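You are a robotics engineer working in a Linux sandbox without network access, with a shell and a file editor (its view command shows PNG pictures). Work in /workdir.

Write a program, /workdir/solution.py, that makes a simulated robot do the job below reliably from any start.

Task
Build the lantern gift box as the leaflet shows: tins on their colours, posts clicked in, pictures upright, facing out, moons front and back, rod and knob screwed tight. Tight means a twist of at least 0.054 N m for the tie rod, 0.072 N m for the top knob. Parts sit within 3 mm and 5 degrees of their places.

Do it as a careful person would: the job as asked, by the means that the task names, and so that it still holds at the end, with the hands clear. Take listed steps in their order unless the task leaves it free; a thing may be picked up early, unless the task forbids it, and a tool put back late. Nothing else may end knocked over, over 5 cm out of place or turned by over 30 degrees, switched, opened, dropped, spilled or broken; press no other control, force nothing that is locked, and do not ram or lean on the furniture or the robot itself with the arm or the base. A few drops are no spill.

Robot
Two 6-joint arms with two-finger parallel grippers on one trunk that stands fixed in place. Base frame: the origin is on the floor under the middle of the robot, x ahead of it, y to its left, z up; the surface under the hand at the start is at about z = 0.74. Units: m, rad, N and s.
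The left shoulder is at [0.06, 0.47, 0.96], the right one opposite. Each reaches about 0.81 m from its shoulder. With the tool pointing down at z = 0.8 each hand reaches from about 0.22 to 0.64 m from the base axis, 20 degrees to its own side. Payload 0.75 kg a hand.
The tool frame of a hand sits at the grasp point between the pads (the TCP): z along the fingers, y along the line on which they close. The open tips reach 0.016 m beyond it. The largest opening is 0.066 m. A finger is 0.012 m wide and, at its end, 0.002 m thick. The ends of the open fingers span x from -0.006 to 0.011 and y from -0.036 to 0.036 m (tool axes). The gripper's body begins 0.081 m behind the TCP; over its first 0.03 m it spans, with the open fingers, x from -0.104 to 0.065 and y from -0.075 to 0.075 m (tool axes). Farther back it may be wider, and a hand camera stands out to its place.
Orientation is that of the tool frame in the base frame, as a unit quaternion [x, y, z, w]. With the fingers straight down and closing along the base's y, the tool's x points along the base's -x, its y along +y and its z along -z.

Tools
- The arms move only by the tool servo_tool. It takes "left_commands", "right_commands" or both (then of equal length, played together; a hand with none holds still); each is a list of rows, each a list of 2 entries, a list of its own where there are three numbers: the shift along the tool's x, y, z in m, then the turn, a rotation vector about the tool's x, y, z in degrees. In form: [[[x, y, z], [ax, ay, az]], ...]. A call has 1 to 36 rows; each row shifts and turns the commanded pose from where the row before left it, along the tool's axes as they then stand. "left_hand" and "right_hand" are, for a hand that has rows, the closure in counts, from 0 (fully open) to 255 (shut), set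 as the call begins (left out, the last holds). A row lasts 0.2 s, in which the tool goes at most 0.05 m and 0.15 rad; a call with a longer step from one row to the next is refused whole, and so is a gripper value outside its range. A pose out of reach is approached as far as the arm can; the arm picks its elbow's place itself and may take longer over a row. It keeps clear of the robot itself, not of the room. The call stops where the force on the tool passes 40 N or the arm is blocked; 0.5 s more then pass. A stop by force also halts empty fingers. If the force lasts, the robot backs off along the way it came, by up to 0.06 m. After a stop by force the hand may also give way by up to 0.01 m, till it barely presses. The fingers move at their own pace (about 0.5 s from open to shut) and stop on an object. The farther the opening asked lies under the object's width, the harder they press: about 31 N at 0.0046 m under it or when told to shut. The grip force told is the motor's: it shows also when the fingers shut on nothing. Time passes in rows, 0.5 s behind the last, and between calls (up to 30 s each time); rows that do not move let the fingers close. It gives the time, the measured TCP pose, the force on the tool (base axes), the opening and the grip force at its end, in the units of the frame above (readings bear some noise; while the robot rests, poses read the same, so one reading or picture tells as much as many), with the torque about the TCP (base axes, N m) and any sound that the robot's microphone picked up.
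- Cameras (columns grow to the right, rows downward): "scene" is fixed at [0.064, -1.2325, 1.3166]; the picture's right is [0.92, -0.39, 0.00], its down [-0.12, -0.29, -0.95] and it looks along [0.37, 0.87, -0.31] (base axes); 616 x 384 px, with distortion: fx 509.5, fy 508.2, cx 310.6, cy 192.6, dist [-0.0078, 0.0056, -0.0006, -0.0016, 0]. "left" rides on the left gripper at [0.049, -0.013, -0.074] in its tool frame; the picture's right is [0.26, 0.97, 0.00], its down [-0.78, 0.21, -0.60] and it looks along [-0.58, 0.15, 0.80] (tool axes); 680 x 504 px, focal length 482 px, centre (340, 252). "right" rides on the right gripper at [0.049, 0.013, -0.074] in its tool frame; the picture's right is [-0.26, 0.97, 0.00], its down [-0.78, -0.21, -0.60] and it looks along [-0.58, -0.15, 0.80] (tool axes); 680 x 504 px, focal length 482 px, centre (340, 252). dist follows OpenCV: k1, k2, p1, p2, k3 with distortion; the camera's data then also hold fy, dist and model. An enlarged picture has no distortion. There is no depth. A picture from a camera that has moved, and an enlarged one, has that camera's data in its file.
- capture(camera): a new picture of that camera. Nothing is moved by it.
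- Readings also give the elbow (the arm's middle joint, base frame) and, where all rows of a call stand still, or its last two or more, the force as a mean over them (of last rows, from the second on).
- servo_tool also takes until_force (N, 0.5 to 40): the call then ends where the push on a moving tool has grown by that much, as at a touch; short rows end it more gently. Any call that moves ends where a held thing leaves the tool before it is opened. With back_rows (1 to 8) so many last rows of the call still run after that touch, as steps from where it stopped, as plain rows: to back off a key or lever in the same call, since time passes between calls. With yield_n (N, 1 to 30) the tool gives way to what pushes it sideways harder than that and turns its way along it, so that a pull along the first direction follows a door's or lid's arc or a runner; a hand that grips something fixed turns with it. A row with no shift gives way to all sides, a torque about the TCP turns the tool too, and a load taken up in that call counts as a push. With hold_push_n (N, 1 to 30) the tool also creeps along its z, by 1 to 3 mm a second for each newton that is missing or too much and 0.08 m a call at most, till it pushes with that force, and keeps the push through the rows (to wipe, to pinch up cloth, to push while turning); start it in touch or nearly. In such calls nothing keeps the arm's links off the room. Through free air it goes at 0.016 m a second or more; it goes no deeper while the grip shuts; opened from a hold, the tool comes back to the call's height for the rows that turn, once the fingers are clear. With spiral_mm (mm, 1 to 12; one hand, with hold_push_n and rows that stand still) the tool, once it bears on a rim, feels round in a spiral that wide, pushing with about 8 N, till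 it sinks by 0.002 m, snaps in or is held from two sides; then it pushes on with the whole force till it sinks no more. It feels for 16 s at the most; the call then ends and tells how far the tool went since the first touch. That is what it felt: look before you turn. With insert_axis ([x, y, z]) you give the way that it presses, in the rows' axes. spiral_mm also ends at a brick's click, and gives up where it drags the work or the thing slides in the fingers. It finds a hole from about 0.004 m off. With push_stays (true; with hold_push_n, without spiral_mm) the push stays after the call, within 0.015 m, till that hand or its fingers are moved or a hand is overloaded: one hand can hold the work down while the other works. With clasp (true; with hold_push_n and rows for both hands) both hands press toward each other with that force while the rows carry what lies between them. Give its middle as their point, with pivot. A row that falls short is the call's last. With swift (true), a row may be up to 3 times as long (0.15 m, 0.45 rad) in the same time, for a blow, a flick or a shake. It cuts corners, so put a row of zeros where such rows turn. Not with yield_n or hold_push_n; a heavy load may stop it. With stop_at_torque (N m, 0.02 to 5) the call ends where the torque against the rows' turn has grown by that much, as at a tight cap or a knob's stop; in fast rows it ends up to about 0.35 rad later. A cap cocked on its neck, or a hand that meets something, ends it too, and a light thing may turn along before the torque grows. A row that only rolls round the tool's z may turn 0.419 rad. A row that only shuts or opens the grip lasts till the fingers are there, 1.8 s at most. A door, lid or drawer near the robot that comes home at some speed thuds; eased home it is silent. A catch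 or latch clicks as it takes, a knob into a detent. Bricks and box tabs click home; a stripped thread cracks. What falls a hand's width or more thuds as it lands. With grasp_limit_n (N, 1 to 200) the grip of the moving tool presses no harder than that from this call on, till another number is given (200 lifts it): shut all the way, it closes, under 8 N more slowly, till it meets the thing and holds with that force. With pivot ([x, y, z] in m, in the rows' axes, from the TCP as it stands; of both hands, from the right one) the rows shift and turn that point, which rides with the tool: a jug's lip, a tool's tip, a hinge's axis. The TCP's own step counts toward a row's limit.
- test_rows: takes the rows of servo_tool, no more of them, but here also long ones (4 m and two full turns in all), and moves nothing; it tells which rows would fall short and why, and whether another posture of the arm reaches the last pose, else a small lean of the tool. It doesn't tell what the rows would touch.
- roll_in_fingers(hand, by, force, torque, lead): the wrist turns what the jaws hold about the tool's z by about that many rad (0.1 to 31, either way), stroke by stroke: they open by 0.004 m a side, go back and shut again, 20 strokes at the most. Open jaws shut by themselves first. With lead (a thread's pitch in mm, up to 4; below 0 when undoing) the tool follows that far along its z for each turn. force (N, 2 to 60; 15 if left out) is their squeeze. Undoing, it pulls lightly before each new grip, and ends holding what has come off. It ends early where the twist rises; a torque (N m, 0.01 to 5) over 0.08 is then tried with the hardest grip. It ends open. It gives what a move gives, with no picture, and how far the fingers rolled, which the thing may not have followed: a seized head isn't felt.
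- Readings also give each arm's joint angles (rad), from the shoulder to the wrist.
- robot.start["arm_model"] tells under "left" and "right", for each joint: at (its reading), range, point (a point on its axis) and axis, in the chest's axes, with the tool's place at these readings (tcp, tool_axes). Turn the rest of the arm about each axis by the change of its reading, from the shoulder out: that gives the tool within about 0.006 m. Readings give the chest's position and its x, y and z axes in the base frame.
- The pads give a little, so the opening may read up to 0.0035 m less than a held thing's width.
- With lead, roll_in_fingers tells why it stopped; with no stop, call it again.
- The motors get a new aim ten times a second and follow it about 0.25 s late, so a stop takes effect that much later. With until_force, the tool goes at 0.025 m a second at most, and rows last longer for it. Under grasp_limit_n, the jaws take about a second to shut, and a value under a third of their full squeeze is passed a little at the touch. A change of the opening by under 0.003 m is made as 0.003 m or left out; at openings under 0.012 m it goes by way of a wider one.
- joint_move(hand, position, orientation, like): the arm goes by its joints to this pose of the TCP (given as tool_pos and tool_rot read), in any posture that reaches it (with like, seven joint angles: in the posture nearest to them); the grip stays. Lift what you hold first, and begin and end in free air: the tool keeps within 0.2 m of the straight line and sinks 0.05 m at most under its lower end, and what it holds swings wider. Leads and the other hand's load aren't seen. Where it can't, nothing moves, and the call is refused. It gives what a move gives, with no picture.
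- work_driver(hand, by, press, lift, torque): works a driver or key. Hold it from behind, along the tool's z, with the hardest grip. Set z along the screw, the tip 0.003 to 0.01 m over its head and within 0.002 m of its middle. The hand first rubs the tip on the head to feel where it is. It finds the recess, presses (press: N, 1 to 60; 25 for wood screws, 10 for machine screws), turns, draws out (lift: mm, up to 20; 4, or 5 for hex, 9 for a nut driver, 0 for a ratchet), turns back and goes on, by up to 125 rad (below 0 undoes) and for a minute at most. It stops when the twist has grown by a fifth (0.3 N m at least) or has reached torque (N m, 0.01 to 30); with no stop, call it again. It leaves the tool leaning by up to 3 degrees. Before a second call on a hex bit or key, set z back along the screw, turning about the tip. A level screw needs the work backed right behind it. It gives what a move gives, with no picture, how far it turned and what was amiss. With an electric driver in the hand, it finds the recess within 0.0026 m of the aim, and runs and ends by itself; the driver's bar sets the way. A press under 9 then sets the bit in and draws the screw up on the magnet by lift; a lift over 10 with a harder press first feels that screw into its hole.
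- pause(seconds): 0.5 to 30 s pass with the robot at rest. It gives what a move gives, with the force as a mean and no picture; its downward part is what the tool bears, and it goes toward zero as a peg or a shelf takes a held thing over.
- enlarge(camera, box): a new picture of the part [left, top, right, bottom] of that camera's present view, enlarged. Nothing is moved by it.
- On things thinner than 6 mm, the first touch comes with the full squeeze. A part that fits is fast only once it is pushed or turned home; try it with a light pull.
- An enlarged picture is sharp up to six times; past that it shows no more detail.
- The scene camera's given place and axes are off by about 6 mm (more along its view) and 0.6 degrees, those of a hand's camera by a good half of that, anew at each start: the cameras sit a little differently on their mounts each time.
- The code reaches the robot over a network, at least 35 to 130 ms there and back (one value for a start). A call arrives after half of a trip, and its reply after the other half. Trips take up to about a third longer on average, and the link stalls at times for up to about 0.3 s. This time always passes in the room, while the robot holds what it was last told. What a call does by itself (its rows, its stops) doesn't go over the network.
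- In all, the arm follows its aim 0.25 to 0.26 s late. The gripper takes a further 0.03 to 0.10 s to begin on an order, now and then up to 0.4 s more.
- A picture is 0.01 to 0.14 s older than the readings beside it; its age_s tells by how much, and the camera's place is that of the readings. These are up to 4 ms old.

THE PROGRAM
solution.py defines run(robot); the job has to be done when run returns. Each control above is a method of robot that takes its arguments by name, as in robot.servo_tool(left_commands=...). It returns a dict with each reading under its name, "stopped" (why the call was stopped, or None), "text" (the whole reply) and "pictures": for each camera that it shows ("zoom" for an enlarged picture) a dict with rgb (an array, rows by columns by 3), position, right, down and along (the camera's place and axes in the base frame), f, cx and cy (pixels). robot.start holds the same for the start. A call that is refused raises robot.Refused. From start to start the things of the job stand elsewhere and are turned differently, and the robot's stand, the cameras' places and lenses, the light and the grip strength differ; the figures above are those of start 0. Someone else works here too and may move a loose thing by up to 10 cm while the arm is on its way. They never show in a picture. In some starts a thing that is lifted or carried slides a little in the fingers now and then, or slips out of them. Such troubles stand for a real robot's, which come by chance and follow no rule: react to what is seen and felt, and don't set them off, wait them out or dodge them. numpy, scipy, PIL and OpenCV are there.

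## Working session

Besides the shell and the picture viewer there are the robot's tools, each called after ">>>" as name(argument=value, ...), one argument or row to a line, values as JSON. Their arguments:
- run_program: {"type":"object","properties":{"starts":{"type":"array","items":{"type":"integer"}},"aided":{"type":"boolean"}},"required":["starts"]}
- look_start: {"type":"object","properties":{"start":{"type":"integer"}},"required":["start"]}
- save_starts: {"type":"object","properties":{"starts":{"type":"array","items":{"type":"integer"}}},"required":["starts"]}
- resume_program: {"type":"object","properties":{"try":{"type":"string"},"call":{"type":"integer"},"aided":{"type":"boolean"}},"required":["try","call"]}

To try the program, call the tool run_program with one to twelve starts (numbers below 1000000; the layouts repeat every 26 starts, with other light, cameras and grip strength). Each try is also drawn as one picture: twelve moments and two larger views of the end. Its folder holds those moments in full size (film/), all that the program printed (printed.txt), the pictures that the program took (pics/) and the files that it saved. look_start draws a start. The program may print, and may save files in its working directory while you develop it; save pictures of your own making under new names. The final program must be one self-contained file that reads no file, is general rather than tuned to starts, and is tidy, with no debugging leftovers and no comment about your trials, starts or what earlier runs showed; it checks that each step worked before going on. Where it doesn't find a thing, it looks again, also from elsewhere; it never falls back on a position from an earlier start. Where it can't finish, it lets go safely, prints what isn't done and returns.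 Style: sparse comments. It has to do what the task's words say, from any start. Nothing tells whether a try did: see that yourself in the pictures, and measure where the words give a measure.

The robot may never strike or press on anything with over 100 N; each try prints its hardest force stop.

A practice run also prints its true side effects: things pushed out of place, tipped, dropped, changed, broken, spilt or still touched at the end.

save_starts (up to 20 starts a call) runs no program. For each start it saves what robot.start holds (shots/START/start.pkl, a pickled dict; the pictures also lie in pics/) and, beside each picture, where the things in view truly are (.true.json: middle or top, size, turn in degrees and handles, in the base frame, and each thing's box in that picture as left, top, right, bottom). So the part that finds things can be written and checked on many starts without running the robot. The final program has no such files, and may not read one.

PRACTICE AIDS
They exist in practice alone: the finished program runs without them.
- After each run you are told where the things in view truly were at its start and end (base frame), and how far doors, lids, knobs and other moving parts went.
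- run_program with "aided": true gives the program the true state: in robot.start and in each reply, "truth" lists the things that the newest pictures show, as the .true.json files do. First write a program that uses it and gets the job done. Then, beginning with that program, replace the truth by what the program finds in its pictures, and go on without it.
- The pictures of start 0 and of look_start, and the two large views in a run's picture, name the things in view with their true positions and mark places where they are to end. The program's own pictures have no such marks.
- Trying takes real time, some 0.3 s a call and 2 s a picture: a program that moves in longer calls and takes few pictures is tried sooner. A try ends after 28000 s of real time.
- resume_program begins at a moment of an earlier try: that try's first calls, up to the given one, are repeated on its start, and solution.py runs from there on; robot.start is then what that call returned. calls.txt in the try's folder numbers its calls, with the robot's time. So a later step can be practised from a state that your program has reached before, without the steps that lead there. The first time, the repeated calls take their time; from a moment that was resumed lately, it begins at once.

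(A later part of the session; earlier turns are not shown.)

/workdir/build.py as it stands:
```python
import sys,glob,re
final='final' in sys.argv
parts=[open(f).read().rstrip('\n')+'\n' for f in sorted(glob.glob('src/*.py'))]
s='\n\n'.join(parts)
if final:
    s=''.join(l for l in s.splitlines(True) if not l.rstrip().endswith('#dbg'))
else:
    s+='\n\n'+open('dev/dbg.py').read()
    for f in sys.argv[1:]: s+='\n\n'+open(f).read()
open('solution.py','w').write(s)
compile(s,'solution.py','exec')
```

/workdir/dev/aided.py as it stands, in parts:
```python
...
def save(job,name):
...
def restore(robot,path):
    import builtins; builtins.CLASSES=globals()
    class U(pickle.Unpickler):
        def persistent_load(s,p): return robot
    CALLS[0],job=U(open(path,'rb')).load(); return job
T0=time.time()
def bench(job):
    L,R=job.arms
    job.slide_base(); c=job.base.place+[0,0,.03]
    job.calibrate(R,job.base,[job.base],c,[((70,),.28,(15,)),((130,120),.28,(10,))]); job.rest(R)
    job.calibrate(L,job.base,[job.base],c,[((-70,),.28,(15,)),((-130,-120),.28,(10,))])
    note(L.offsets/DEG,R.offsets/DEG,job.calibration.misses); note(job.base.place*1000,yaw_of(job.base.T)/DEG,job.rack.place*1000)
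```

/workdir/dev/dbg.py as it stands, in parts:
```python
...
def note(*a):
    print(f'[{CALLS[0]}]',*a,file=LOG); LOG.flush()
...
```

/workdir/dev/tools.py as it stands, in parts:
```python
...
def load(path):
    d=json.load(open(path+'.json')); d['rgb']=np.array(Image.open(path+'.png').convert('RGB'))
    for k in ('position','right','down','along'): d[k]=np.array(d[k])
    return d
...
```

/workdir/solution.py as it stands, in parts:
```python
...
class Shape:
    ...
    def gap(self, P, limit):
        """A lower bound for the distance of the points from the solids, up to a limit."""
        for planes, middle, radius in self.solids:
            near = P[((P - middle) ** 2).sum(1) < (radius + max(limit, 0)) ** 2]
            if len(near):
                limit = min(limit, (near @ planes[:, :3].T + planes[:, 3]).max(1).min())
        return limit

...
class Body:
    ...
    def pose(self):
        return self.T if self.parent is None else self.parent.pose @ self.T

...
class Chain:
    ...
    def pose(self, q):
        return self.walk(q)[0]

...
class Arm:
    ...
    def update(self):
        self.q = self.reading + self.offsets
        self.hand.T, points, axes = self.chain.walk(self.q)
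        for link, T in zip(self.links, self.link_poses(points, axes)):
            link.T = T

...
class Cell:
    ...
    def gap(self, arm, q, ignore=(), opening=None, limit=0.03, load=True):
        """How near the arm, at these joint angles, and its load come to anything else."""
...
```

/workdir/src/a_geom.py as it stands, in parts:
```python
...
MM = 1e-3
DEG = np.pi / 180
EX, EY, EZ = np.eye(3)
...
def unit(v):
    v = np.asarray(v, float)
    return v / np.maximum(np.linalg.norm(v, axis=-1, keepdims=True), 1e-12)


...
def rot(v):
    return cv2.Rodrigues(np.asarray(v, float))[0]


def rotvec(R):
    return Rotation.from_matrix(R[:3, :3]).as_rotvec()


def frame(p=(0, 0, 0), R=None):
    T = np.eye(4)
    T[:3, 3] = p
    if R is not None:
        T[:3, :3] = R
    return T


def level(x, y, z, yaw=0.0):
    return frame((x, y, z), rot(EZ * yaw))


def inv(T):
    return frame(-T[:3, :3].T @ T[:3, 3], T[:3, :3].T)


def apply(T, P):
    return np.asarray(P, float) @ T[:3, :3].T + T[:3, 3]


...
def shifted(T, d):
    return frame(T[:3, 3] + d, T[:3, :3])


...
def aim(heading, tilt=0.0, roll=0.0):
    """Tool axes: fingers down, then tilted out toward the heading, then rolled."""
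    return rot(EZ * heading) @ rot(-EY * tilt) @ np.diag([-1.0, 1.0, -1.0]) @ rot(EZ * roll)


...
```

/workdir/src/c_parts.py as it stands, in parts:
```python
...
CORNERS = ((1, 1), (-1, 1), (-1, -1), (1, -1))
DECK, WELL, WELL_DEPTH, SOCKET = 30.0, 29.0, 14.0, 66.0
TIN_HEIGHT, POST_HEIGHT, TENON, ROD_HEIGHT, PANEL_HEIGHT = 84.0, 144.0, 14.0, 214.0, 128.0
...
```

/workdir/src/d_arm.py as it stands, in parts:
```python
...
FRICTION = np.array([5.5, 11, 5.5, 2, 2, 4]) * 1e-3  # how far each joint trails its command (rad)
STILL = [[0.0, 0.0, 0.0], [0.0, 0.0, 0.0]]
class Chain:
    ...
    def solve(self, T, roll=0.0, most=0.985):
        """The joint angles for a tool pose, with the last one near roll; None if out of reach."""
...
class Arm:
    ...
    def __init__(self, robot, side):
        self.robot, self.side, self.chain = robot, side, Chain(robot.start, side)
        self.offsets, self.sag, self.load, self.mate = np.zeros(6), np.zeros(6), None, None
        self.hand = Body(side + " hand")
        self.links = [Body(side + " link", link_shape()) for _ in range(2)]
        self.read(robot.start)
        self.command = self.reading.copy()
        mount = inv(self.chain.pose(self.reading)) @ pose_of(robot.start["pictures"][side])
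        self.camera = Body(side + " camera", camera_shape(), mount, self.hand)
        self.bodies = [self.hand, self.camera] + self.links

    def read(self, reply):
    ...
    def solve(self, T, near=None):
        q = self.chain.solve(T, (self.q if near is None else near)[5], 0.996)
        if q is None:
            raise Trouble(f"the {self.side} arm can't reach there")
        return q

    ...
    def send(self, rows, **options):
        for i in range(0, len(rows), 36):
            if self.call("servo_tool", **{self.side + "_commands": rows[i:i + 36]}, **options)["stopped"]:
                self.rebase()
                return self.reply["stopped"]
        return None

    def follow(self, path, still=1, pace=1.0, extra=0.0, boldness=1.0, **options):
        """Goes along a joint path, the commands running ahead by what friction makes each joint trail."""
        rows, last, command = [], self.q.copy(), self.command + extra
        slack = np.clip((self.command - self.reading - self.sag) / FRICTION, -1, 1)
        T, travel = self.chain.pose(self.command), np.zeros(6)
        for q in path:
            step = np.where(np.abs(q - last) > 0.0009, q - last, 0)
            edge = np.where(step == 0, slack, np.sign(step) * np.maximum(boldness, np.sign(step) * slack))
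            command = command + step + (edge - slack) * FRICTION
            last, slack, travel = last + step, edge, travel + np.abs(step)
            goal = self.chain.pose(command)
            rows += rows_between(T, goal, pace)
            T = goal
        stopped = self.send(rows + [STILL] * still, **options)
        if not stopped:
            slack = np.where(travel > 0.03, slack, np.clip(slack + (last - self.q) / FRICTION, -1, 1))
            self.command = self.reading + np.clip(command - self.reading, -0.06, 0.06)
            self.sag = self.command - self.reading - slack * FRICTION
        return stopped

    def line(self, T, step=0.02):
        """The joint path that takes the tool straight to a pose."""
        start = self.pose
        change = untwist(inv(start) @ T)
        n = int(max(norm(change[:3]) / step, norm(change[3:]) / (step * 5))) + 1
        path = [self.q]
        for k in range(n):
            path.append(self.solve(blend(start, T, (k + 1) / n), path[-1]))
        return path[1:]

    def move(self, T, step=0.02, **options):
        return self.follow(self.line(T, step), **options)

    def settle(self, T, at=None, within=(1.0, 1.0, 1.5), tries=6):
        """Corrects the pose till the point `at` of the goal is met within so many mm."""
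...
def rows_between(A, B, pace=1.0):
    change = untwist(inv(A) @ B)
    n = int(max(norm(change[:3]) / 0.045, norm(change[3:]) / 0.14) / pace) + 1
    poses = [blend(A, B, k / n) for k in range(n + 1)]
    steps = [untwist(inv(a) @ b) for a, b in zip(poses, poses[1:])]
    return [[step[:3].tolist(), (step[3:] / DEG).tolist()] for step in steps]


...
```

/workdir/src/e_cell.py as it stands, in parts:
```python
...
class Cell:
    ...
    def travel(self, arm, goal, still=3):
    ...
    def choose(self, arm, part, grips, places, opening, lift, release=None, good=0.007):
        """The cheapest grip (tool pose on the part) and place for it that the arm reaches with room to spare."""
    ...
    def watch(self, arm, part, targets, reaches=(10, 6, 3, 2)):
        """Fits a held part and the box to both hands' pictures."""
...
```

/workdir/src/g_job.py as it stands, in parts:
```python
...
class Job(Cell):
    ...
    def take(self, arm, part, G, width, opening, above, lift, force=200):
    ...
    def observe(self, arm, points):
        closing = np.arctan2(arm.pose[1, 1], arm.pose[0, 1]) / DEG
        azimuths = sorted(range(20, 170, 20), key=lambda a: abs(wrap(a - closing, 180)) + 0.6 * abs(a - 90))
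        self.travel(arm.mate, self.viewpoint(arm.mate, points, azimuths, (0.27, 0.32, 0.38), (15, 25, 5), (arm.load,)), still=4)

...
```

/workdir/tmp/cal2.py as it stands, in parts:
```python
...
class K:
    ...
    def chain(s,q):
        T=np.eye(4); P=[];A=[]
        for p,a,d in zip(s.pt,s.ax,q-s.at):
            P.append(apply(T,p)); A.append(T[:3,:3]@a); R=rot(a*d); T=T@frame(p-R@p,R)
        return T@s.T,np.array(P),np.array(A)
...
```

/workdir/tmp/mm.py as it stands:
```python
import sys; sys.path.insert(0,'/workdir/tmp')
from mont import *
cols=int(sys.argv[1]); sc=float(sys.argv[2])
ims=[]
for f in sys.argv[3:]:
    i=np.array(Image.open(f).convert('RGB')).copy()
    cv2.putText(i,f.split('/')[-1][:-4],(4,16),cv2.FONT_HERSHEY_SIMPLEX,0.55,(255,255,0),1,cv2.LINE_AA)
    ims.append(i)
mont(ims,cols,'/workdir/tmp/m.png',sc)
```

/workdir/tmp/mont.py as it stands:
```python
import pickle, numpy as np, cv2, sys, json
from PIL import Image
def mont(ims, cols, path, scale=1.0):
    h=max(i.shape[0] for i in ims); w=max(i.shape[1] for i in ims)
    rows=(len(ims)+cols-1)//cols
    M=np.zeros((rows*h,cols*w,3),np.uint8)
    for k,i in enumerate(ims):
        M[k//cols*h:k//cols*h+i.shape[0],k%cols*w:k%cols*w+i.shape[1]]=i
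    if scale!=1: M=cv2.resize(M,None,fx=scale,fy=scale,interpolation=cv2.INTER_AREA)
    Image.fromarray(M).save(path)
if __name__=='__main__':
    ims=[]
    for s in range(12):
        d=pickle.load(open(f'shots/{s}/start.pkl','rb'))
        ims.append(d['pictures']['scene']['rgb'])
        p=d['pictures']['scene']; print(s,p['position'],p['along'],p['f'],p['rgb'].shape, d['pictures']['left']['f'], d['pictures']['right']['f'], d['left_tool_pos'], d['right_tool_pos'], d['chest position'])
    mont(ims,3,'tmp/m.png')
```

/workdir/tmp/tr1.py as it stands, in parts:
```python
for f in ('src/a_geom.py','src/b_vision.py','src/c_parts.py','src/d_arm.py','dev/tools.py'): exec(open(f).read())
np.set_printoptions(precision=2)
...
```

View /workdir/runs/015_start0/film.png

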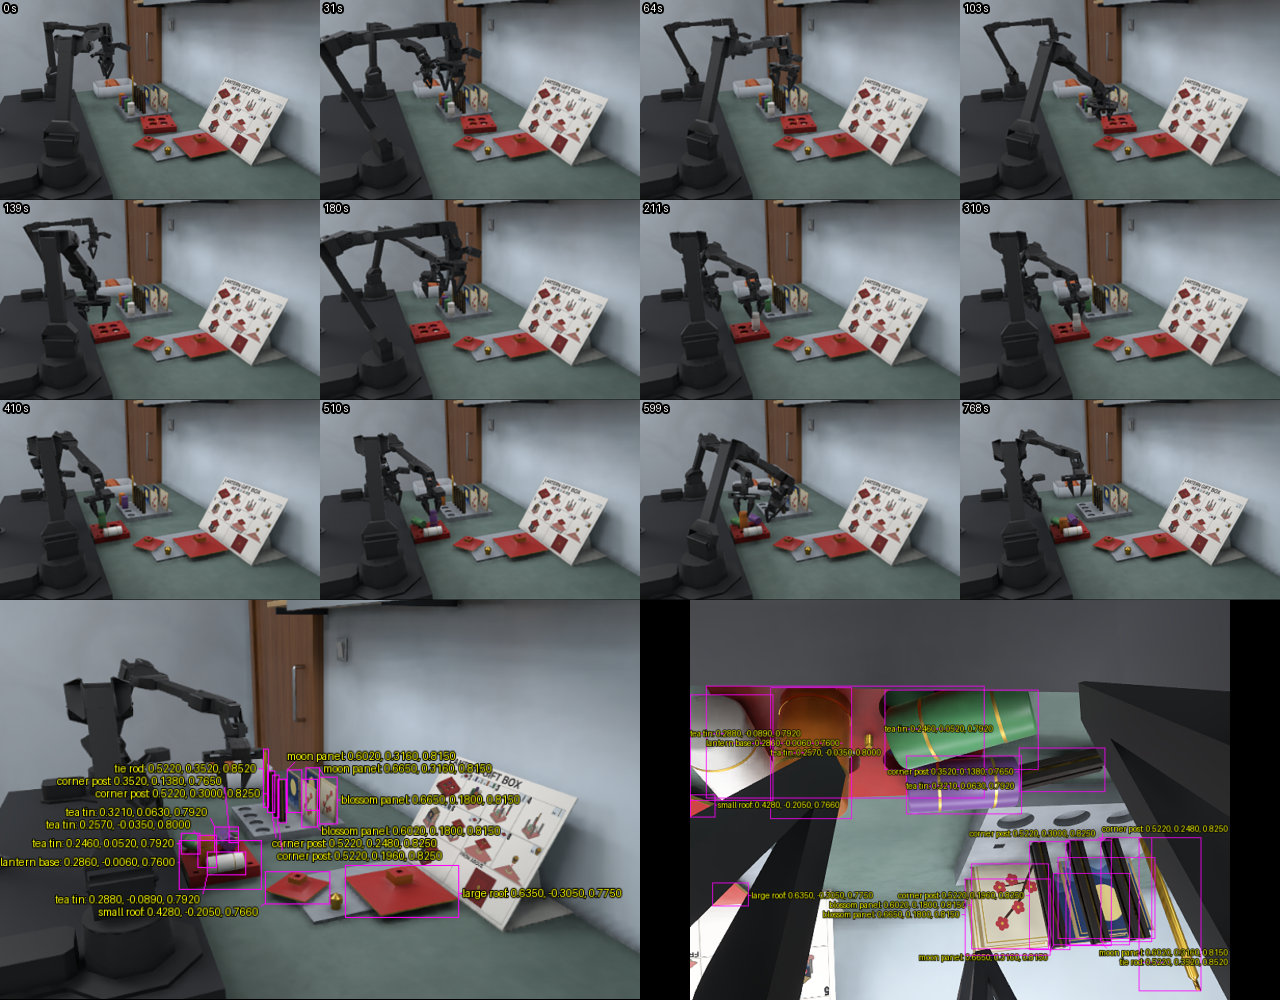

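```bash
cd /workdir && cat > dev/e6.py <<'E'
def run(robot):
    job=restore(robot,'/workdir/runs/014_start0/bench.pkl'); arm=job.left; post=job.posts[0]
    a,b=sorted(CORNERS, key=lambda c: -apply(job.base.pose, (*c, 0))[1]-.01*apply(job.base.pose, (*c, 0))[0])[0]
    goal = frame(np.array([a * SOCKET, b * SOCKET, DECK - TENON]) * MM)
    job.things=[t for t in job.things]
    grips = [(tilt+h/3, frame(EZ * h * MM, aim(heading * DEG, tilt * DEG))) for heading in (-90, 0,90) for tilt in (0,5, 12, 20, 28) for h in (80,95,110,125)]
    places = [job.base.pose @ goal @ level(0, 0, 0, k * np.pi / 2) for k in range(4)]
    G, place = job.choose(arm, post, grips, places, 0.034, (0.06, 0.08))
    note(G[:3,3]/MM)
    job.take(arm, post, G, 0.018, 0.034, 0.06, 0.04)
    goal=job.goal=inv(job.base.pose)@place
    job.travel(arm, arm.solve(shifted(job.base.pose @ goal @ inv(post.T), EZ * .03), np.zeros(6)))
    hole = apply(job.base.pose @ goal, EZ * .014)
    job.observe(arm, [hole + EZ * z + 0.008 * np.array([a, b, 0]) for a, b in CORNERS for z in (0.002, 0.02, 0.04)])
    job.watch(arm, post, [job.base])
    r=robot.enlarge(camera='right',box=[280,200,400,300]); CALLS[0]+=1
    save(job,'hover')
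E
python build.py dev/aided.py dev/e6.py
```

```text
(no output)
```

>>> resume_program(
  try="014_start0",
  call=51,
)

```text
start 0: the program crashed; ended at 185 s after 1 calls; force stops 0; side effects: none; picture: runs/016_start0/film.png
truly, at the start (base frame, m): lantern base middle [0.548, -0.011, 0.76], turned -102.0 degrees; tea tin middle [0.447, 0.213, 0.799], turned -90.0 degrees; tea tin middle [0.447, 0.349, 0.799], turned -90.0 degrees; tea tin middle [0.447, 0.145, 0.799], turned -90.0 degrees; tea tin middle [0.447, 0.281, 0.799], turned -90.0 degrees; moon panel middle [0.602, 0.316, 0.815], turned -90.0 degrees; blossom panel middle [0.602, 0.18, 0.815], turned -90.0 degrees; moon panel middle [0.665, 0.316, 0.815], turned -90.0 degrees; blossom panel middle [0.665, 0.18, 0.815], turned -90.0 degrees; large roof middle [0.635, -0.305, 0.775], turned -91.0 degrees; small roof middle [0.428, -0.205, 0.766], turned 127.0 degrees; corner post middle [0.522, 0.3, 0.825], turned -90.0 degrees; corner post middle [0.522, 0.248, 0.825], turned -90.0 degrees; corner post middle [0.522, 0.196, 0.825], turned -90.0 degrees; corner post middle [0.522, 0.144, 0.825], turned -90.0 degrees; tie rod middle [0.522, 0.352, 0.852], turned -90.0 degrees
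truly, at the end (base frame, m): lantern base middle [0.286, -0.006, 0.76], turned -90.0 degrees; tea tin middle [0.447, 0.213, 0.799], turned -90.0 degrees; tea tin middle [0.447, 0.349, 0.799], turned -90.0 degrees; tea tin middle [0.447, 0.145, 0.799], turned -90.0 degrees; tea tin middle [0.447, 0.281, 0.799], turned -90.0 degrees; moon panel middle [0.602, 0.316, 0.815], turned -90.0 degrees; blossom panel middle [0.602, 0.18, 0.815], turned -90.0 degrees; moon panel middle [0.665, 0.316, 0.815], turned -90.0 degrees; blossom panel middle [0.665, 0.18, 0.815], turned -90.0 degrees; large roof middle [0.635, -0.305, 0.775], turned -91.0 degrees; small roof middle [0.428, -0.205, 0.766], turned 127.0 degrees; corner post middle [0.522, 0.3, 0.825], turned -90.0 degrees; corner post middle [0.522, 0.248, 0.825], turned -90.0 degrees; corner post middle [0.522, 0.196, 0.825], turned -90.0 degrees; corner post middle [0.522, 0.144, 0.825], turned -90.0 degrees; tie rod middle [0.522, 0.352, 0.852], turned -90.0 degrees
Traceback (most recent call last):
  File "solution.py", line 1260, in run
    job.take(arm, post, G, 0.018, 0.034, 0.06, 0.04)
    ~~~~~~~~^^^^^^^^^^^^^^^^^^^^^^^^^^^^^^^^^^^^^^^^
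  File "solution.py", line 1096, in take
    self.travel(arm, arm.solve(shifted(part.pose @ G, EZ * above), np.zeros(6)))
    ~~~~~~~~~~~^^^^^^^^^^^^^^^^^^^^^^^^^^^^^^^^^^^^^^^^^^^^^^^^^^^^^^^^^^^^^^^^^
  File "solution.py", line 926, in travel
    for a, b in self.route(arm, goal):
                ~~~~~~~~~~^^^^^^^^^^^
  File "solution.py", line 922, in route
    raise Trouble(f"no free way for the {arm.side} arm")
<run_path>.Trouble: no free way for the left arm
```

```bash
cd /workdir && tail -5 runs/016_start0/log.txt | cut -c1-250; cat > tmp/o1.py <<'E'
import runpy,sys,os
os.chdir('/workdir/tmp')
g=runpy.run_path('/workdir/solution.py'); globals().update(g)
import builtins; builtins.CLASSES=g
class U(pickle.Unpickler):
    def persistent_load(s,p): return None
_,job=U(open('/workdir/runs/014_start0/bench.pkl','rb')).load()
arm=job.left
for i,post in enumerate(job.posts):
  for h in (70,80,95,110,125):
    row=[]
    for heading in (-90,0,90):
      for tilt in (0,10,20,30):
        G=frame(EZ*h*MM,aim(heading*DEG,tilt*DEG)); o=[]
        for up in (0,.03,.06,(144-h+30)*MM):
            q=arm.chain.solve(shifted(post.pose@G,EZ*up),0,.98)
            o.append(-99 if q is None else job.gap(arm,q,job.tins+job.posts[:i],.034)/MM)
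        row.append(round(min(o)))
    print(i,h,row)
E
python tmp/o1.py
```

```text
[51]    choose post (46, 7.0, 160) pick z [-0.  0. -1.] put z [ 0. -0. -1.] put y [1. 0. 0.]
[51] [ 0.  0. 80.]
0 70 [-5, -4, -6, -9, -2, -2, -2, -2, 7, -99, -99, -99]
0 80 [3, 0, 1, -7, -1, -1, 0, 0, 8, -99, -99, -99]
0 95 [8, 8, 5, -3, 0, 1, 1, 1, 8, -99, -99, -99]
0 110 [8, 8, 8, 5, 5, 4, 5, 4, 8, -99, -99, -99]
0 125 [-99, 8, 8, 8, -99, 8, 8, 8, -99, -99, -99, -99]
1 70 [-5, -4, -6, -9, -2, -2, -2, -2, 7, 6, -99, -99]
1 80 [3, 0, 1, -7, -1, -1, 0, 0, 8, 8, -99, -99]
1 95 [8, 8, 5, -3, 0, 1, 1, 1, 8, 8, -99, -99]
1 110 [8, 8, 8, 5, 5, 4, 5, 4, 8, 8, -99, -99]
1 125 [8, 8, 8, 8, 8, 8, 8, 8, 8, 8, -99, -99]
2 70 [-5, -4, -6, -6, -2, -2, -2, -2, -5, 6, 7, 2]
2 80 [3, 0, 1, -6, -1, -1, 0, 0, -5, 8, 8, 8]
2 95 [8, 8, 5, -6, 0, 1, 1, 1, -5, 8, 8, 8]
2 110 [8, 8, 6, -6, 5, 4, 5, 4, -1, 8, 8, 8]
2 125 [8, 8, 8, -6, 8, 8, 8, 8, 7, 8, 8, 8]
3 70 [-2, -5, -3, -4, -6, -5, 1, 3, -4, -4, -4, 2]
3 80 [-2, -5, -3, -4, -6, -5, 1, 3, -4, -4, -3, 2]
3 95 [-2, -5, -3, -4, -6, -5, 1, 3, -4, -2, 0, 8]
3 110 [-2, -5, -3, -1, -3, -1, 1, 4, -1, 2, 8, 8]
3 125 [0, -1, 0, 0, 1, 2, 3, 4, 7, 8, 8, 8]
```

```bash
cd /workdir && sed -i 's/for h in (80,95,110,125)/for h in (90,110,125)/; s/job.take(arm, post, G, 0.018, 0.034, 0.06, 0.04)/job.take(arm, post, G, 0.018, 0.034, .17-G[2,3], 0.04)/' dev/e6.py && python build.py dev/aided.py dev/e6.py
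```

```text
(no output)
```

>>> resume_program(
  try="014_start0",
  call=51,
)

```text
start 0: the program ran to its end; ended at 210 s after 14 calls; force stops 0; side effects: lb post3 is still touched; picture: runs/017_start0/film.png
truly, at the start (base frame, m): lantern base middle [0.548, -0.011, 0.76], turned -102.0 degrees; tea tin middle [0.447, 0.213, 0.799], turned -90.0 degrees; tea tin middle [0.447, 0.349, 0.799], turned -90.0 degrees; tea tin middle [0.447, 0.145, 0.799], turned -90.0 degrees; tea tin middle [0.447, 0.281, 0.799], turned -90.0 degrees; moon panel middle [0.602, 0.316, 0.815], turned -90.0 degrees; blossom panel middle [0.602, 0.18, 0.815], turned -90.0 degrees; moon panel middle [0.665, 0.316, 0.815], turned -90.0 degrees; blossom panel middle [0.665, 0.18, 0.815], turned -90.0 degrees; large roof middle [0.635, -0.305, 0.775], turned -91.0 degrees; small roof middle [0.428, -0.205, 0.766], turned 127.0 degrees; corner post middle [0.522, 0.3, 0.825], turned -90.0 degrees; corner post middle [0.522, 0.248, 0.825], turned -90.0 degrees; corner post middle [0.522, 0.196, 0.825], turned -90.0 degrees; corner post middle [0.522, 0.144, 0.825], turned -90.0 degrees; tie rod middle [0.522, 0.352, 0.852], turned -90.0 degrees
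truly, at the end (base frame, m): lantern base middle [0.286, -0.006, 0.76], turned -90.0 degrees; tea tin middle [0.447, 0.213, 0.799], turned -90.0 degrees; tea tin middle [0.447, 0.349, 0.799], turned -90.0 degrees; tea tin middle [0.447, 0.145, 0.799], turned -90.0 degrees; tea tin middle [0.447, 0.281, 0.799], turned -90.0 degrees; moon panel middle [0.602, 0.316, 0.815], turned -90.0 degrees; blossom panel middle [0.602, 0.18, 0.815], turned -90.0 degrees; moon panel middle [0.665, 0.316, 0.815], turned -90.0 degrees; blossom panel middle [0.665, 0.18, 0.815], turned -90.0 degrees; large roof middle [0.635, -0.305, 0.775], turned -91.0 degrees; small roof middle [0.428, -0.205, 0.766], turned 127.0 degrees; corner post middle [0.522, 0.3, 0.825], turned -90.0 degrees; corner post middle [0.522, 0.248, 0.825], turned -90.0 degrees; corner post middle [0.522, 0.196, 0.825], turned -90.0 degrees; corner post middle [0.353, 0.061, 0.864], turned -91.0 degrees; tie rod middle [0.522, 0.352, 0.852], turned -90.0 degrees
```

```bash
cd /workdir && cut -c1-300 runs/017_start0/log.txt; ls runs/017_start0 runs/017_start0/pics; tail -3 runs/017_start0/calls.txt
```

```text
[51]    choose post (44, 7.0, 114) pick z [-0.   -0.09 -1.  ] put z [ 0.   -0.09 -1.  ] put y [1. 0. 0.]
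[51] [ 0.  0. 90.]
[54]    take post (176, 0.9166666666666666) [ 0.69 -0.74 -0.1  -0.03 -0.02 -0.36]
[56]       settle 2 [-1.1  -0.95  0.15] [ 0.2  -0.01  0.11]
[58]       settle 1 [ 0.47 -0.65  1.28] [-0.08 -0.34  0.04]
[59]    gripped 0.017 [ 0.48  0.06  0.06  0.21 -0.2   0.57]
[64]    watch post [(123, 0.8978102189781022), (218, 0.5940054495912807), (459, 0.8255395683453237), (176, 1.0)] [ 0.02  0.44 -0.79 -0.05 -0.57 -0.58] [-0.07 -0.39  0.22 -0.04  0.02 -0.04] doubt [0.11 0.13 0.27]
[65] SAVED hover real 15
runs/017_start0:
calls.txt
film
film.png
hover.pkl
log.txt
pics
printed.txt
s0054_1_take.jpg
s0064_2_watch.jpg
s0064_3_watch.jpg
solution.py

runs/017_start0/pics:
075_left.json
075_left.png
086_right.json
086_right.png
087_left.json
087_left.png
088_zoom.json
088_zoom.png
63 209.6 s capture
64 209.8 s capture
65 210.1 s enlarge
```

```bash
cd /workdir && python tmp/mm.py 2 1 runs/017_start0/s0064_2_watch.jpg runs/017_start0/s0064_3_watch.jpg runs/017_start0/pics/088_zoom.png runs/017_start0/s0054_1_take.jpg
```

```text
(no output)
```

View /workdir/tmp/m.png

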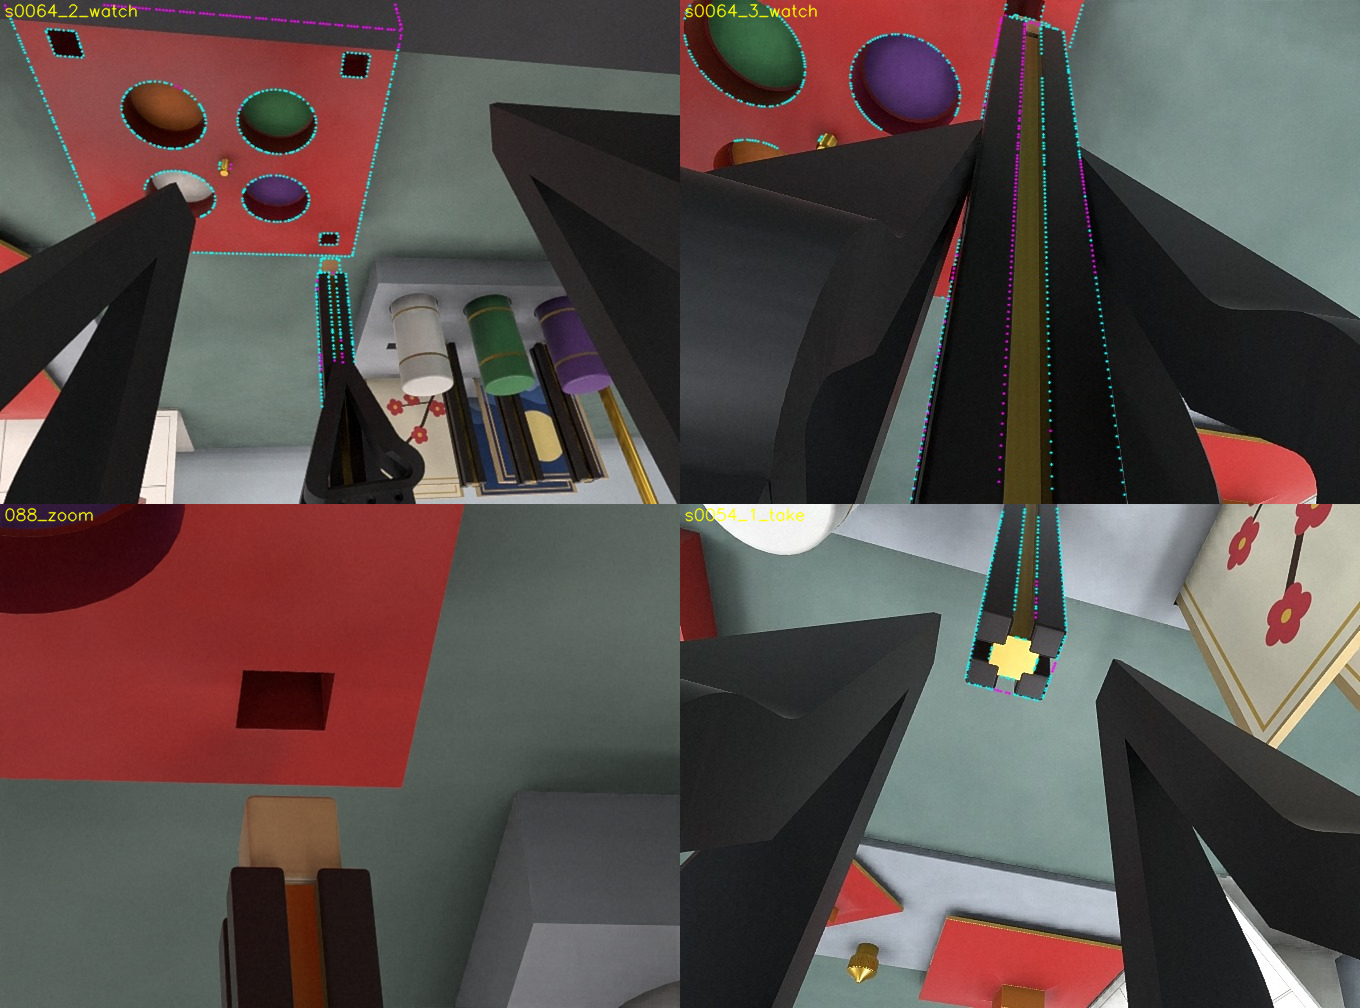

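```bash
cd /workdir && cat > dev/e7.py <<'E'
def run(robot):
    job=restore(robot,'/workdir/runs/017_start0/hover.pkl'); arm=job.left; post=job.posts[0]; goal=job.goal
    mouth=lambda: job.base.pose@goal@frame(EZ*.014)
    def tool(d,r=(0,0,0)):
        M=mouth(); return frame(M[:3,3]+np.array(d)*MM,rot(np.array(r)*DEG)@M[:3,:3])@inv(post.T)
    def off():
        M=mouth(); return np.r_[(post.place-M[:3,3])/MM,rotvec(post.pose@inv(M))/DEG]
    def path(*pts):
        P=[arm.q]
        for p in pts: P.append(arm.solve(tool(*p),P[-1]))
        return P[1:]
    for d in ((-1,0),(0,-1)):
        d=np.array(d); o=np.r_[d*8,0]
        arm.move(tool(o+[0,0,8]),.005); arm.settle(tool(o+[0,0,8]),post.place,(1,1,2),3); note('hover',off(),arm.force)
        arm.follow(path((o+[0,0,5],),(o+[0,0,2],),(o+[0,0,0],),(o+[0,0,-2],)),still=2); note('down',off(),arm.force,(arm.command-arm.reading)*1000)
        virt=arm.solve(tool(o+[0,0,-2]))
        for k in range(1,8):
            q=arm.solve(tool(o+np.r_[d*2.*k,-2])); c=arm.command+(q-virt); virt=q
            arm.send(rows_between(arm.chain.pose(arm.command),arm.chain.pose(c))+[STILL]*2); arm.command=c
            note('  slide',2*k,off(),arm.force,(arm.command-arm.reading)*1000, np.array(arm.reply['left_torque']))
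        job.watch(arm,post,[job.base])
        arm.move(shifted(arm.pose,EZ*.012),.004)
    pickle.dump(TRACE,open('trace.pkl','wb'))
E
python build.py dev/aided.py dev/e7.py
```

```text
(no output)
```

>>> resume_program(
  try="017_start0",
  call=65,
)

```text
start 0: the program ran to its end; ended at 244 s after 28 calls; force stops 0; side effects: lb post3 is still touched; picture: runs/018_start0/film.png
truly, at the start (base frame, m): lantern base middle [0.548, -0.011, 0.76], turned -102.0 degrees; tea tin middle [0.447, 0.213, 0.799], turned -90.0 degrees; tea tin middle [0.447, 0.349, 0.799], turned -90.0 degrees; tea tin middle [0.447, 0.145, 0.799], turned -90.0 degrees; tea tin middle [0.447, 0.281, 0.799], turned -90.0 degrees; moon panel middle [0.602, 0.316, 0.815], turned -90.0 degrees; blossom panel middle [0.602, 0.18, 0.815], turned -90.0 degrees; moon panel middle [0.665, 0.316, 0.815], turned -90.0 degrees; blossom panel middle [0.665, 0.18, 0.815], turned -90.0 degrees; large roof middle [0.635, -0.305, 0.775], turned -91.0 degrees; small roof middle [0.428, -0.205, 0.766], turned 127.0 degrees; corner post middle [0.522, 0.3, 0.825], turned -90.0 degrees; corner post middle [0.522, 0.248, 0.825], turned -90.0 degrees; corner post middle [0.522, 0.196, 0.825], turned -90.0 degrees; corner post middle [0.522, 0.144, 0.825], turned -90.0 degrees; tie rod middle [0.522, 0.352, 0.852], turned -90.0 degrees
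truly, at the end (base frame, m): lantern base middle [0.286, -0.006, 0.76], turned -90.0 degrees; tea tin middle [0.447, 0.213, 0.799], turned -90.0 degrees; tea tin middle [0.447, 0.145, 0.799], turned -90.0 degrees; tea tin middle [0.447, 0.281, 0.799], turned -90.0 degrees; moon panel middle [0.602, 0.316, 0.815], turned -90.0 degrees; blossom panel middle [0.602, 0.18, 0.815], turned -90.0 degrees; moon panel middle [0.665, 0.316, 0.815], turned -90.0 degrees; blossom panel middle [0.665, 0.18, 0.815], turned -90.0 degrees; large roof middle [0.635, -0.305, 0.775], turned -91.0 degrees; small roof middle [0.428, -0.205, 0.766], turned 127.0 degrees; corner post middle [0.522, 0.3, 0.825], turned -90.0 degrees; corner post middle [0.522, 0.248, 0.825], turned -90.0 degrees; corner post middle [0.522, 0.196, 0.825], turned -90.0 degrees; corner post middle [0.354, 0.044, 0.85], turned -90.0 degrees; tie rod middle [0.522, 0.352, 0.852], turned -90.0 degrees; top knob middle [0.475, -0.315, 0.767], turned -90.0 degrees
```

```bash
cd /workdir && cut -c1-300 runs/018_start0/log.txt
```

```text
[67]       settle 1 [-0.44  0.53 -0.71] [0.19 0.12 0.06]
[67] hover [-8.44  0.52  7.3   0.19  0.12  0.06] [ 4.09 -4.94 -0.78]
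[68] down [-8.26 -0.33  0.52  0.17  0.18 -0.1 ] [-0.13  0.78  8.33] [  5.8   -0.11  25.84   8.82 -21.32  -4.23]
[69]   slide 2 [-7.81 -1.15  0.46  0.01  0.08 -0.09] [ 2.7  -2.41  9.35] [  9.    -3.88  32.13   8.38 -20.66  -0.95] [0.3  0.15 0.01]
[70]   slide 4 [-7.94 -1.1   0.78 -0.28 -0.14 -0.07] [ 4.24 -3.27  9.5 ] [ 12.15  -0.98  27.85   8.04 -13.08   2.39] [ 0.14  0.06 -0.03]
[71]   slide 6 [-8.05 -0.88  0.49 -0.29 -0.17 -0.07] [ 5.43 -4.13  8.28] [ 15.45  -3.87  31.9    8.1  -13.98   5.7 ] [ 0.04  0.   -0.03]
[72]   slide 8 [-8.41 -1.18  0.32 -0.46 -0.3   0.09] [ 5.76 -4.95  7.61] [17.73 -4.48 32.15  8.18 -9.93  5.28] [ 0.01 -0.04 -0.04]
[73]   slide 10 [-9.13 -0.86  0.5  -0.6  -0.53  0.03] [ 7.22 -6.14  6.8 ] [19.21 -1.77 27.85  9.99 -4.09  7.41] [-0.02 -0.12 -0.08]
[74]   slide 12 [-9.73 -0.59  0.6  -0.55 -0.61  0.11] [ 7.19 -5.96  6.43] [20.88 -3.18 30.75 11.98 -5.37  6.79] [ 0.   -0.17 -0.11]
[75]   slide 14 [-11.69  -0.45   0.23  -0.5   -0.66   0.14] [ 7.61 -5.22  6.74] [20.5  -3.51 30.   13.34 -4.49  5.28] [ 0.   -0.16 -0.11]
[77]    watch post [(91, 0.7222222222222222), (200, 0.5319148936170213), (433, 0.8263358778625954), (202, 1.0)] [-1.18  0.39  0.03 -0.72  1.24  0.31] [-0.05  0.38 -0.34 -0.01  0.06 -0.08] doubt [0.09 0.13 0.32]
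[82]       settle 3 [ 0.84  1.76 -1.66] [ 0.23 -0.18 -0.06]
[82] hover [ 0.85 -6.23  6.37  0.23 -0.18 -0.06] [ 0.85 -1.32  1.72]
[83] down [-0.24 -8.77  0.86 -0.32  0.03  0.25] [ 0.39 -1.15  6.86] [-3.17  3.57 16.31  7.47 -9.29 -4.21]
[84]   slide 2 [-0.36 -8.9   0.87 -0.37  0.11  0.33] [-1.86  2.11  6.28] [-0.2   8.79  6.93  5.38 -5.28 -1.59] [0.15 0.03 0.01]
[85]   slide 4 [-0.35 -8.99  0.56 -0.26  0.2   0.32] [-5.02  7.38  5.69] [ 2.2  11.03  1.9   4.96 -5.25  1.22] [ 0.08  0.   -0.03]
[86]   slide 6 [ 0.18 -9.85  0.8  -0.23  0.24  0.3 ] [-5.17  7.73  6.31] [ 4.52 12.56  0.03  4.59 -5.97  3.98] [ 0.12  0.01 -0.05]
[87]   slide 8 [  1.03 -11.39   0.76  -0.17   0.32   0.43] [-5.68  8.5   6.96] [ 6.65 10.69  3.22  4.12 -8.93  3.7 ] [ 0.14  0.04 -0.04]
[88]   slide 10 [  0.97 -12.23   0.77  -0.18   0.31   0.46] [-5.48  8.26  6.54] [ 7.8  14.34 -3.33  4.08 -5.74  4.58] [ 0.05  0.03 -0.06]
[89]   slide 12 [  1.58 -14.83   0.66  -0.21   0.34   0.46] [-5.97  8.79  6.26] [ 8.46 11.49  1.26  3.27 -7.47  5.35] [ 0.13  0.1  -0.06]
[90]   slide 14 [  1.59 -17.15   0.41  -0.29   0.31   0.48] [-5.64  8.8   6.52] [ 8.23 11.76 -0.27  2.84 -4.74  5.15] [ 0.08  0.01 -0.1 ]
[92]    watch post [(116, 0.7891156462585034), (233, 0.6418732782369146), (454, 0.8315018315018315), (180, 0.989010989010989)] [ 0.15 -0.29 -0.48  1.08  4.75 -0.66] [ 0.31 -0.01  0.03 -0.03  0.01  0.05] doubt [0.1  0.16 0.37]
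```

```bash
cd /workdir && python - <<'E'
s=open('src/d_arm.py').read()
a=s.index('    def follow(self'); b=s.index('    def line(self')
s=s[:a]+'''    def follow(self, path, still=1, pace=1.0, extra=0.0, boldness=1.0, touching=False, **options):
        """Goes along a joint path, the commands running ahead by what friction makes each joint trail.

        When touching, the path goes on from the last one's end, however far the arm was held back from that.
        """
        rows, command = [], self.command + extra
        last, slack = self.q, np.clip((self.command - self.reading - self.sag) / FRICTION, -1, 1)
        if touching and self.aimed is not None:
            last, slack = self.aimed
        T, travel = self.chain.pose(self.command), np.zeros(6)
        for q in path:
            step = np.where(np.abs(q - last) > 0.0009, q - last, 0)
            edge = np.where(step == 0, slack, np.sign(step) * np.maximum(boldness, np.sign(step) * slack))
            command = command + step + (edge - slack) * FRICTION
            last, slack, travel = last + step, edge, travel + np.abs(step)
            goal = self.chain.pose(command)
            rows += rows_between(T, goal, pace)
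            T = goal
        stopped = self.send(rows + [STILL] * still, **options)
        self.aimed = (last, slack) if touching and not stopped else None
        if self.aimed is not None:
            self.command = command
        elif not stopped:
            slack = np.where(travel > 0.03, slack, np.clip(slack + (last - self.q) / FRICTION, -1, 1))
            self.command = self.reading + np.clip(command - self.reading, -0.06, 0.06)
            self.sag = self.command - self.reading - slack * FRICTION
        return stopped

    def ease(self):
        """Stops pushing: the command comes back to where the arm stands."""
        command = self.reading + self.sag
        if not self.send(rows_between(self.chain.pose(self.command), self.chain.pose(command), 0.1) + [STILL]):
            self.command = command
        self.aimed = None

'''+s[b:]
s=s.replace("self.offsets, self.sag, self.load, self.mate = np.zeros(6), np.zeros(6), None, None","self.offsets, self.sag = np.zeros(6), np.zeros(6)\n        self.load = self.mate = self.aimed = None")
open('src/d_arm.py','w').write(s)
s=open('dev/aided.py').read()
s=s.replace("CALLS[0],job=U(open(path,'rb')).load(); return job","CALLS[0],job=U(open(path,'rb')).load()\n    for a in job.arms: a.__dict__.setdefault('aimed',None)\n    return job")
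open('dev/aided.py','w').write(s)
E
cat > dev/e7.py <<'E'
def run(robot):
    job=restore(robot,'/workdir/runs/017_start0/hover.pkl'); arm=job.left; post=job.posts[0]; goal=job.goal
    mouth=lambda: job.base.pose@goal@frame(EZ*.014)
    def off():
        M=mouth(); return np.r_[(post.place-M[:3,3])/MM,rotvec(post.pose@inv(M))/DEG]
    for u,TH in (((1,1),14),((-1,1),14),((-1,-1),14),((1,-1),14),((1,1),9),((-1,1),9),((-1,-1),9),((1,-1),9)):
        u=unit((*u,0)); note('TRIAL',u,TH)
        def tool(s,z,th):
            M=mouth(); toe=u*8.4*MM
            R=rot(np.cross(EZ,u)*th*DEG)
            return frame(M[:3,3]+toe+(u*s+EZ*z)*MM-R@toe,R@M[:3,:3])@inv(post.T)
        def toe():
            M=mouth(); p=(apply(post.pose@inv(frame(R=M[:3,:3])),u*8.4*MM)-M[:3,3])/MM-u*8.4
            return np.array([p@u,p@np.cross(EZ,u),p[2]])
        def go(*pts,**k):
            P=[arm.q]
            for p in pts: P.append(arm.solve(tool(*p),P[-1]))
            arm.follow(P[1:],touching=True,still=2); note('   go',pts[-1],'toe',toe(),off(),arm.force)
        arm.move(tool(-4.5,8,TH),.005); arm.settle(tool(-4.5,6,TH),post.place,(1.2,1.2,2),3); note('hover',toe())
        go((-4.5,3,TH),(-4.5,0,TH),(-4.5,-2.5,TH))
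        go((-1,-3,TH),(2,-3.3,TH),(5,-3.6,TH))
        go((5,-4,TH*.8),(5,-4.5,TH*.6),(5,-5,TH*.4))
        go((5,-5.5,TH*.2),(4,-6,0),(3,-6.5,-1.5),(2,-7,0))
        arm.ease(); note('   eased',toe(),off(),arm.force)
        job.watch(arm,post,[job.base]); note('   seen',toe(),off())
        arm.move(shifted(arm.pose,EZ*.016),.004)
    pickle.dump(TRACE,open('trace.pkl','wb'))
E
python build.py dev/aided.py dev/e7.py
```

```text
(no output)
```

>>> resume_program(
  try="017_start0",
  call=65,
)

```text
start 0: the program ran to its end; ended at 333 s after 90 calls; force stops 0; side effects: lb post3 is still touched; picture: runs/019_start0/film.png
truly, at the start (base frame, m): lantern base middle [0.548, -0.011, 0.76], turned -102.0 degrees; tea tin middle [0.447, 0.213, 0.799], turned -90.0 degrees; tea tin middle [0.447, 0.349, 0.799], turned -90.0 degrees; tea tin middle [0.447, 0.145, 0.799], turned -90.0 degrees; tea tin middle [0.447, 0.281, 0.799], turned -90.0 degrees; moon panel middle [0.602, 0.316, 0.815], turned -90.0 degrees; blossom panel middle [0.602, 0.18, 0.815], turned -90.0 degrees; moon panel middle [0.665, 0.316, 0.815], turned -90.0 degrees; blossom panel middle [0.665, 0.18, 0.815], turned -90.0 degrees; large roof middle [0.635, -0.305, 0.775], turned -91.0 degrees; small roof middle [0.428, -0.205, 0.766], turned 127.0 degrees; corner post middle [0.522, 0.3, 0.825], turned -90.0 degrees; corner post middle [0.522, 0.248, 0.825], turned -90.0 degrees; corner post middle [0.522, 0.196, 0.825], turned -90.0 degrees; corner post middle [0.522, 0.144, 0.825], turned -90.0 degrees; tie rod middle [0.522, 0.352, 0.852], turned -90.0 degrees
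truly, at the end (base frame, m): lantern base middle [0.285, -0.004, 0.76], turned -89.0 degrees; tea tin middle [0.447, 0.213, 0.799], turned -90.0 degrees; tea tin middle [0.447, 0.145, 0.799], turned -90.0 degrees; tea tin middle [0.447, 0.281, 0.799], turned -90.0 degrees; moon panel middle [0.602, 0.316, 0.815], turned -90.0 degrees; blossom panel middle [0.602, 0.18, 0.815], turned -90.0 degrees; moon panel middle [0.665, 0.316, 0.815], turned -90.0 degrees; blossom panel middle [0.665, 0.18, 0.815], turned -90.0 degrees; large roof middle [0.635, -0.305, 0.775], turned -91.0 degrees; small roof middle [0.428, -0.205, 0.766], turned 127.0 degrees; corner post middle [0.522, 0.3, 0.825], turned -90.0 degrees; corner post middle [0.522, 0.248, 0.825], turned -90.0 degrees; corner post middle [0.522, 0.196, 0.825], turned -90.0 degrees; corner post middle [0.351, 0.061, 0.858], turned -93.0 degrees; tie rod middle [0.522, 0.352, 0.852], turned -90.0 degrees; top knob middle [0.475, -0.315, 0.767], turned -90.0 degrees
```

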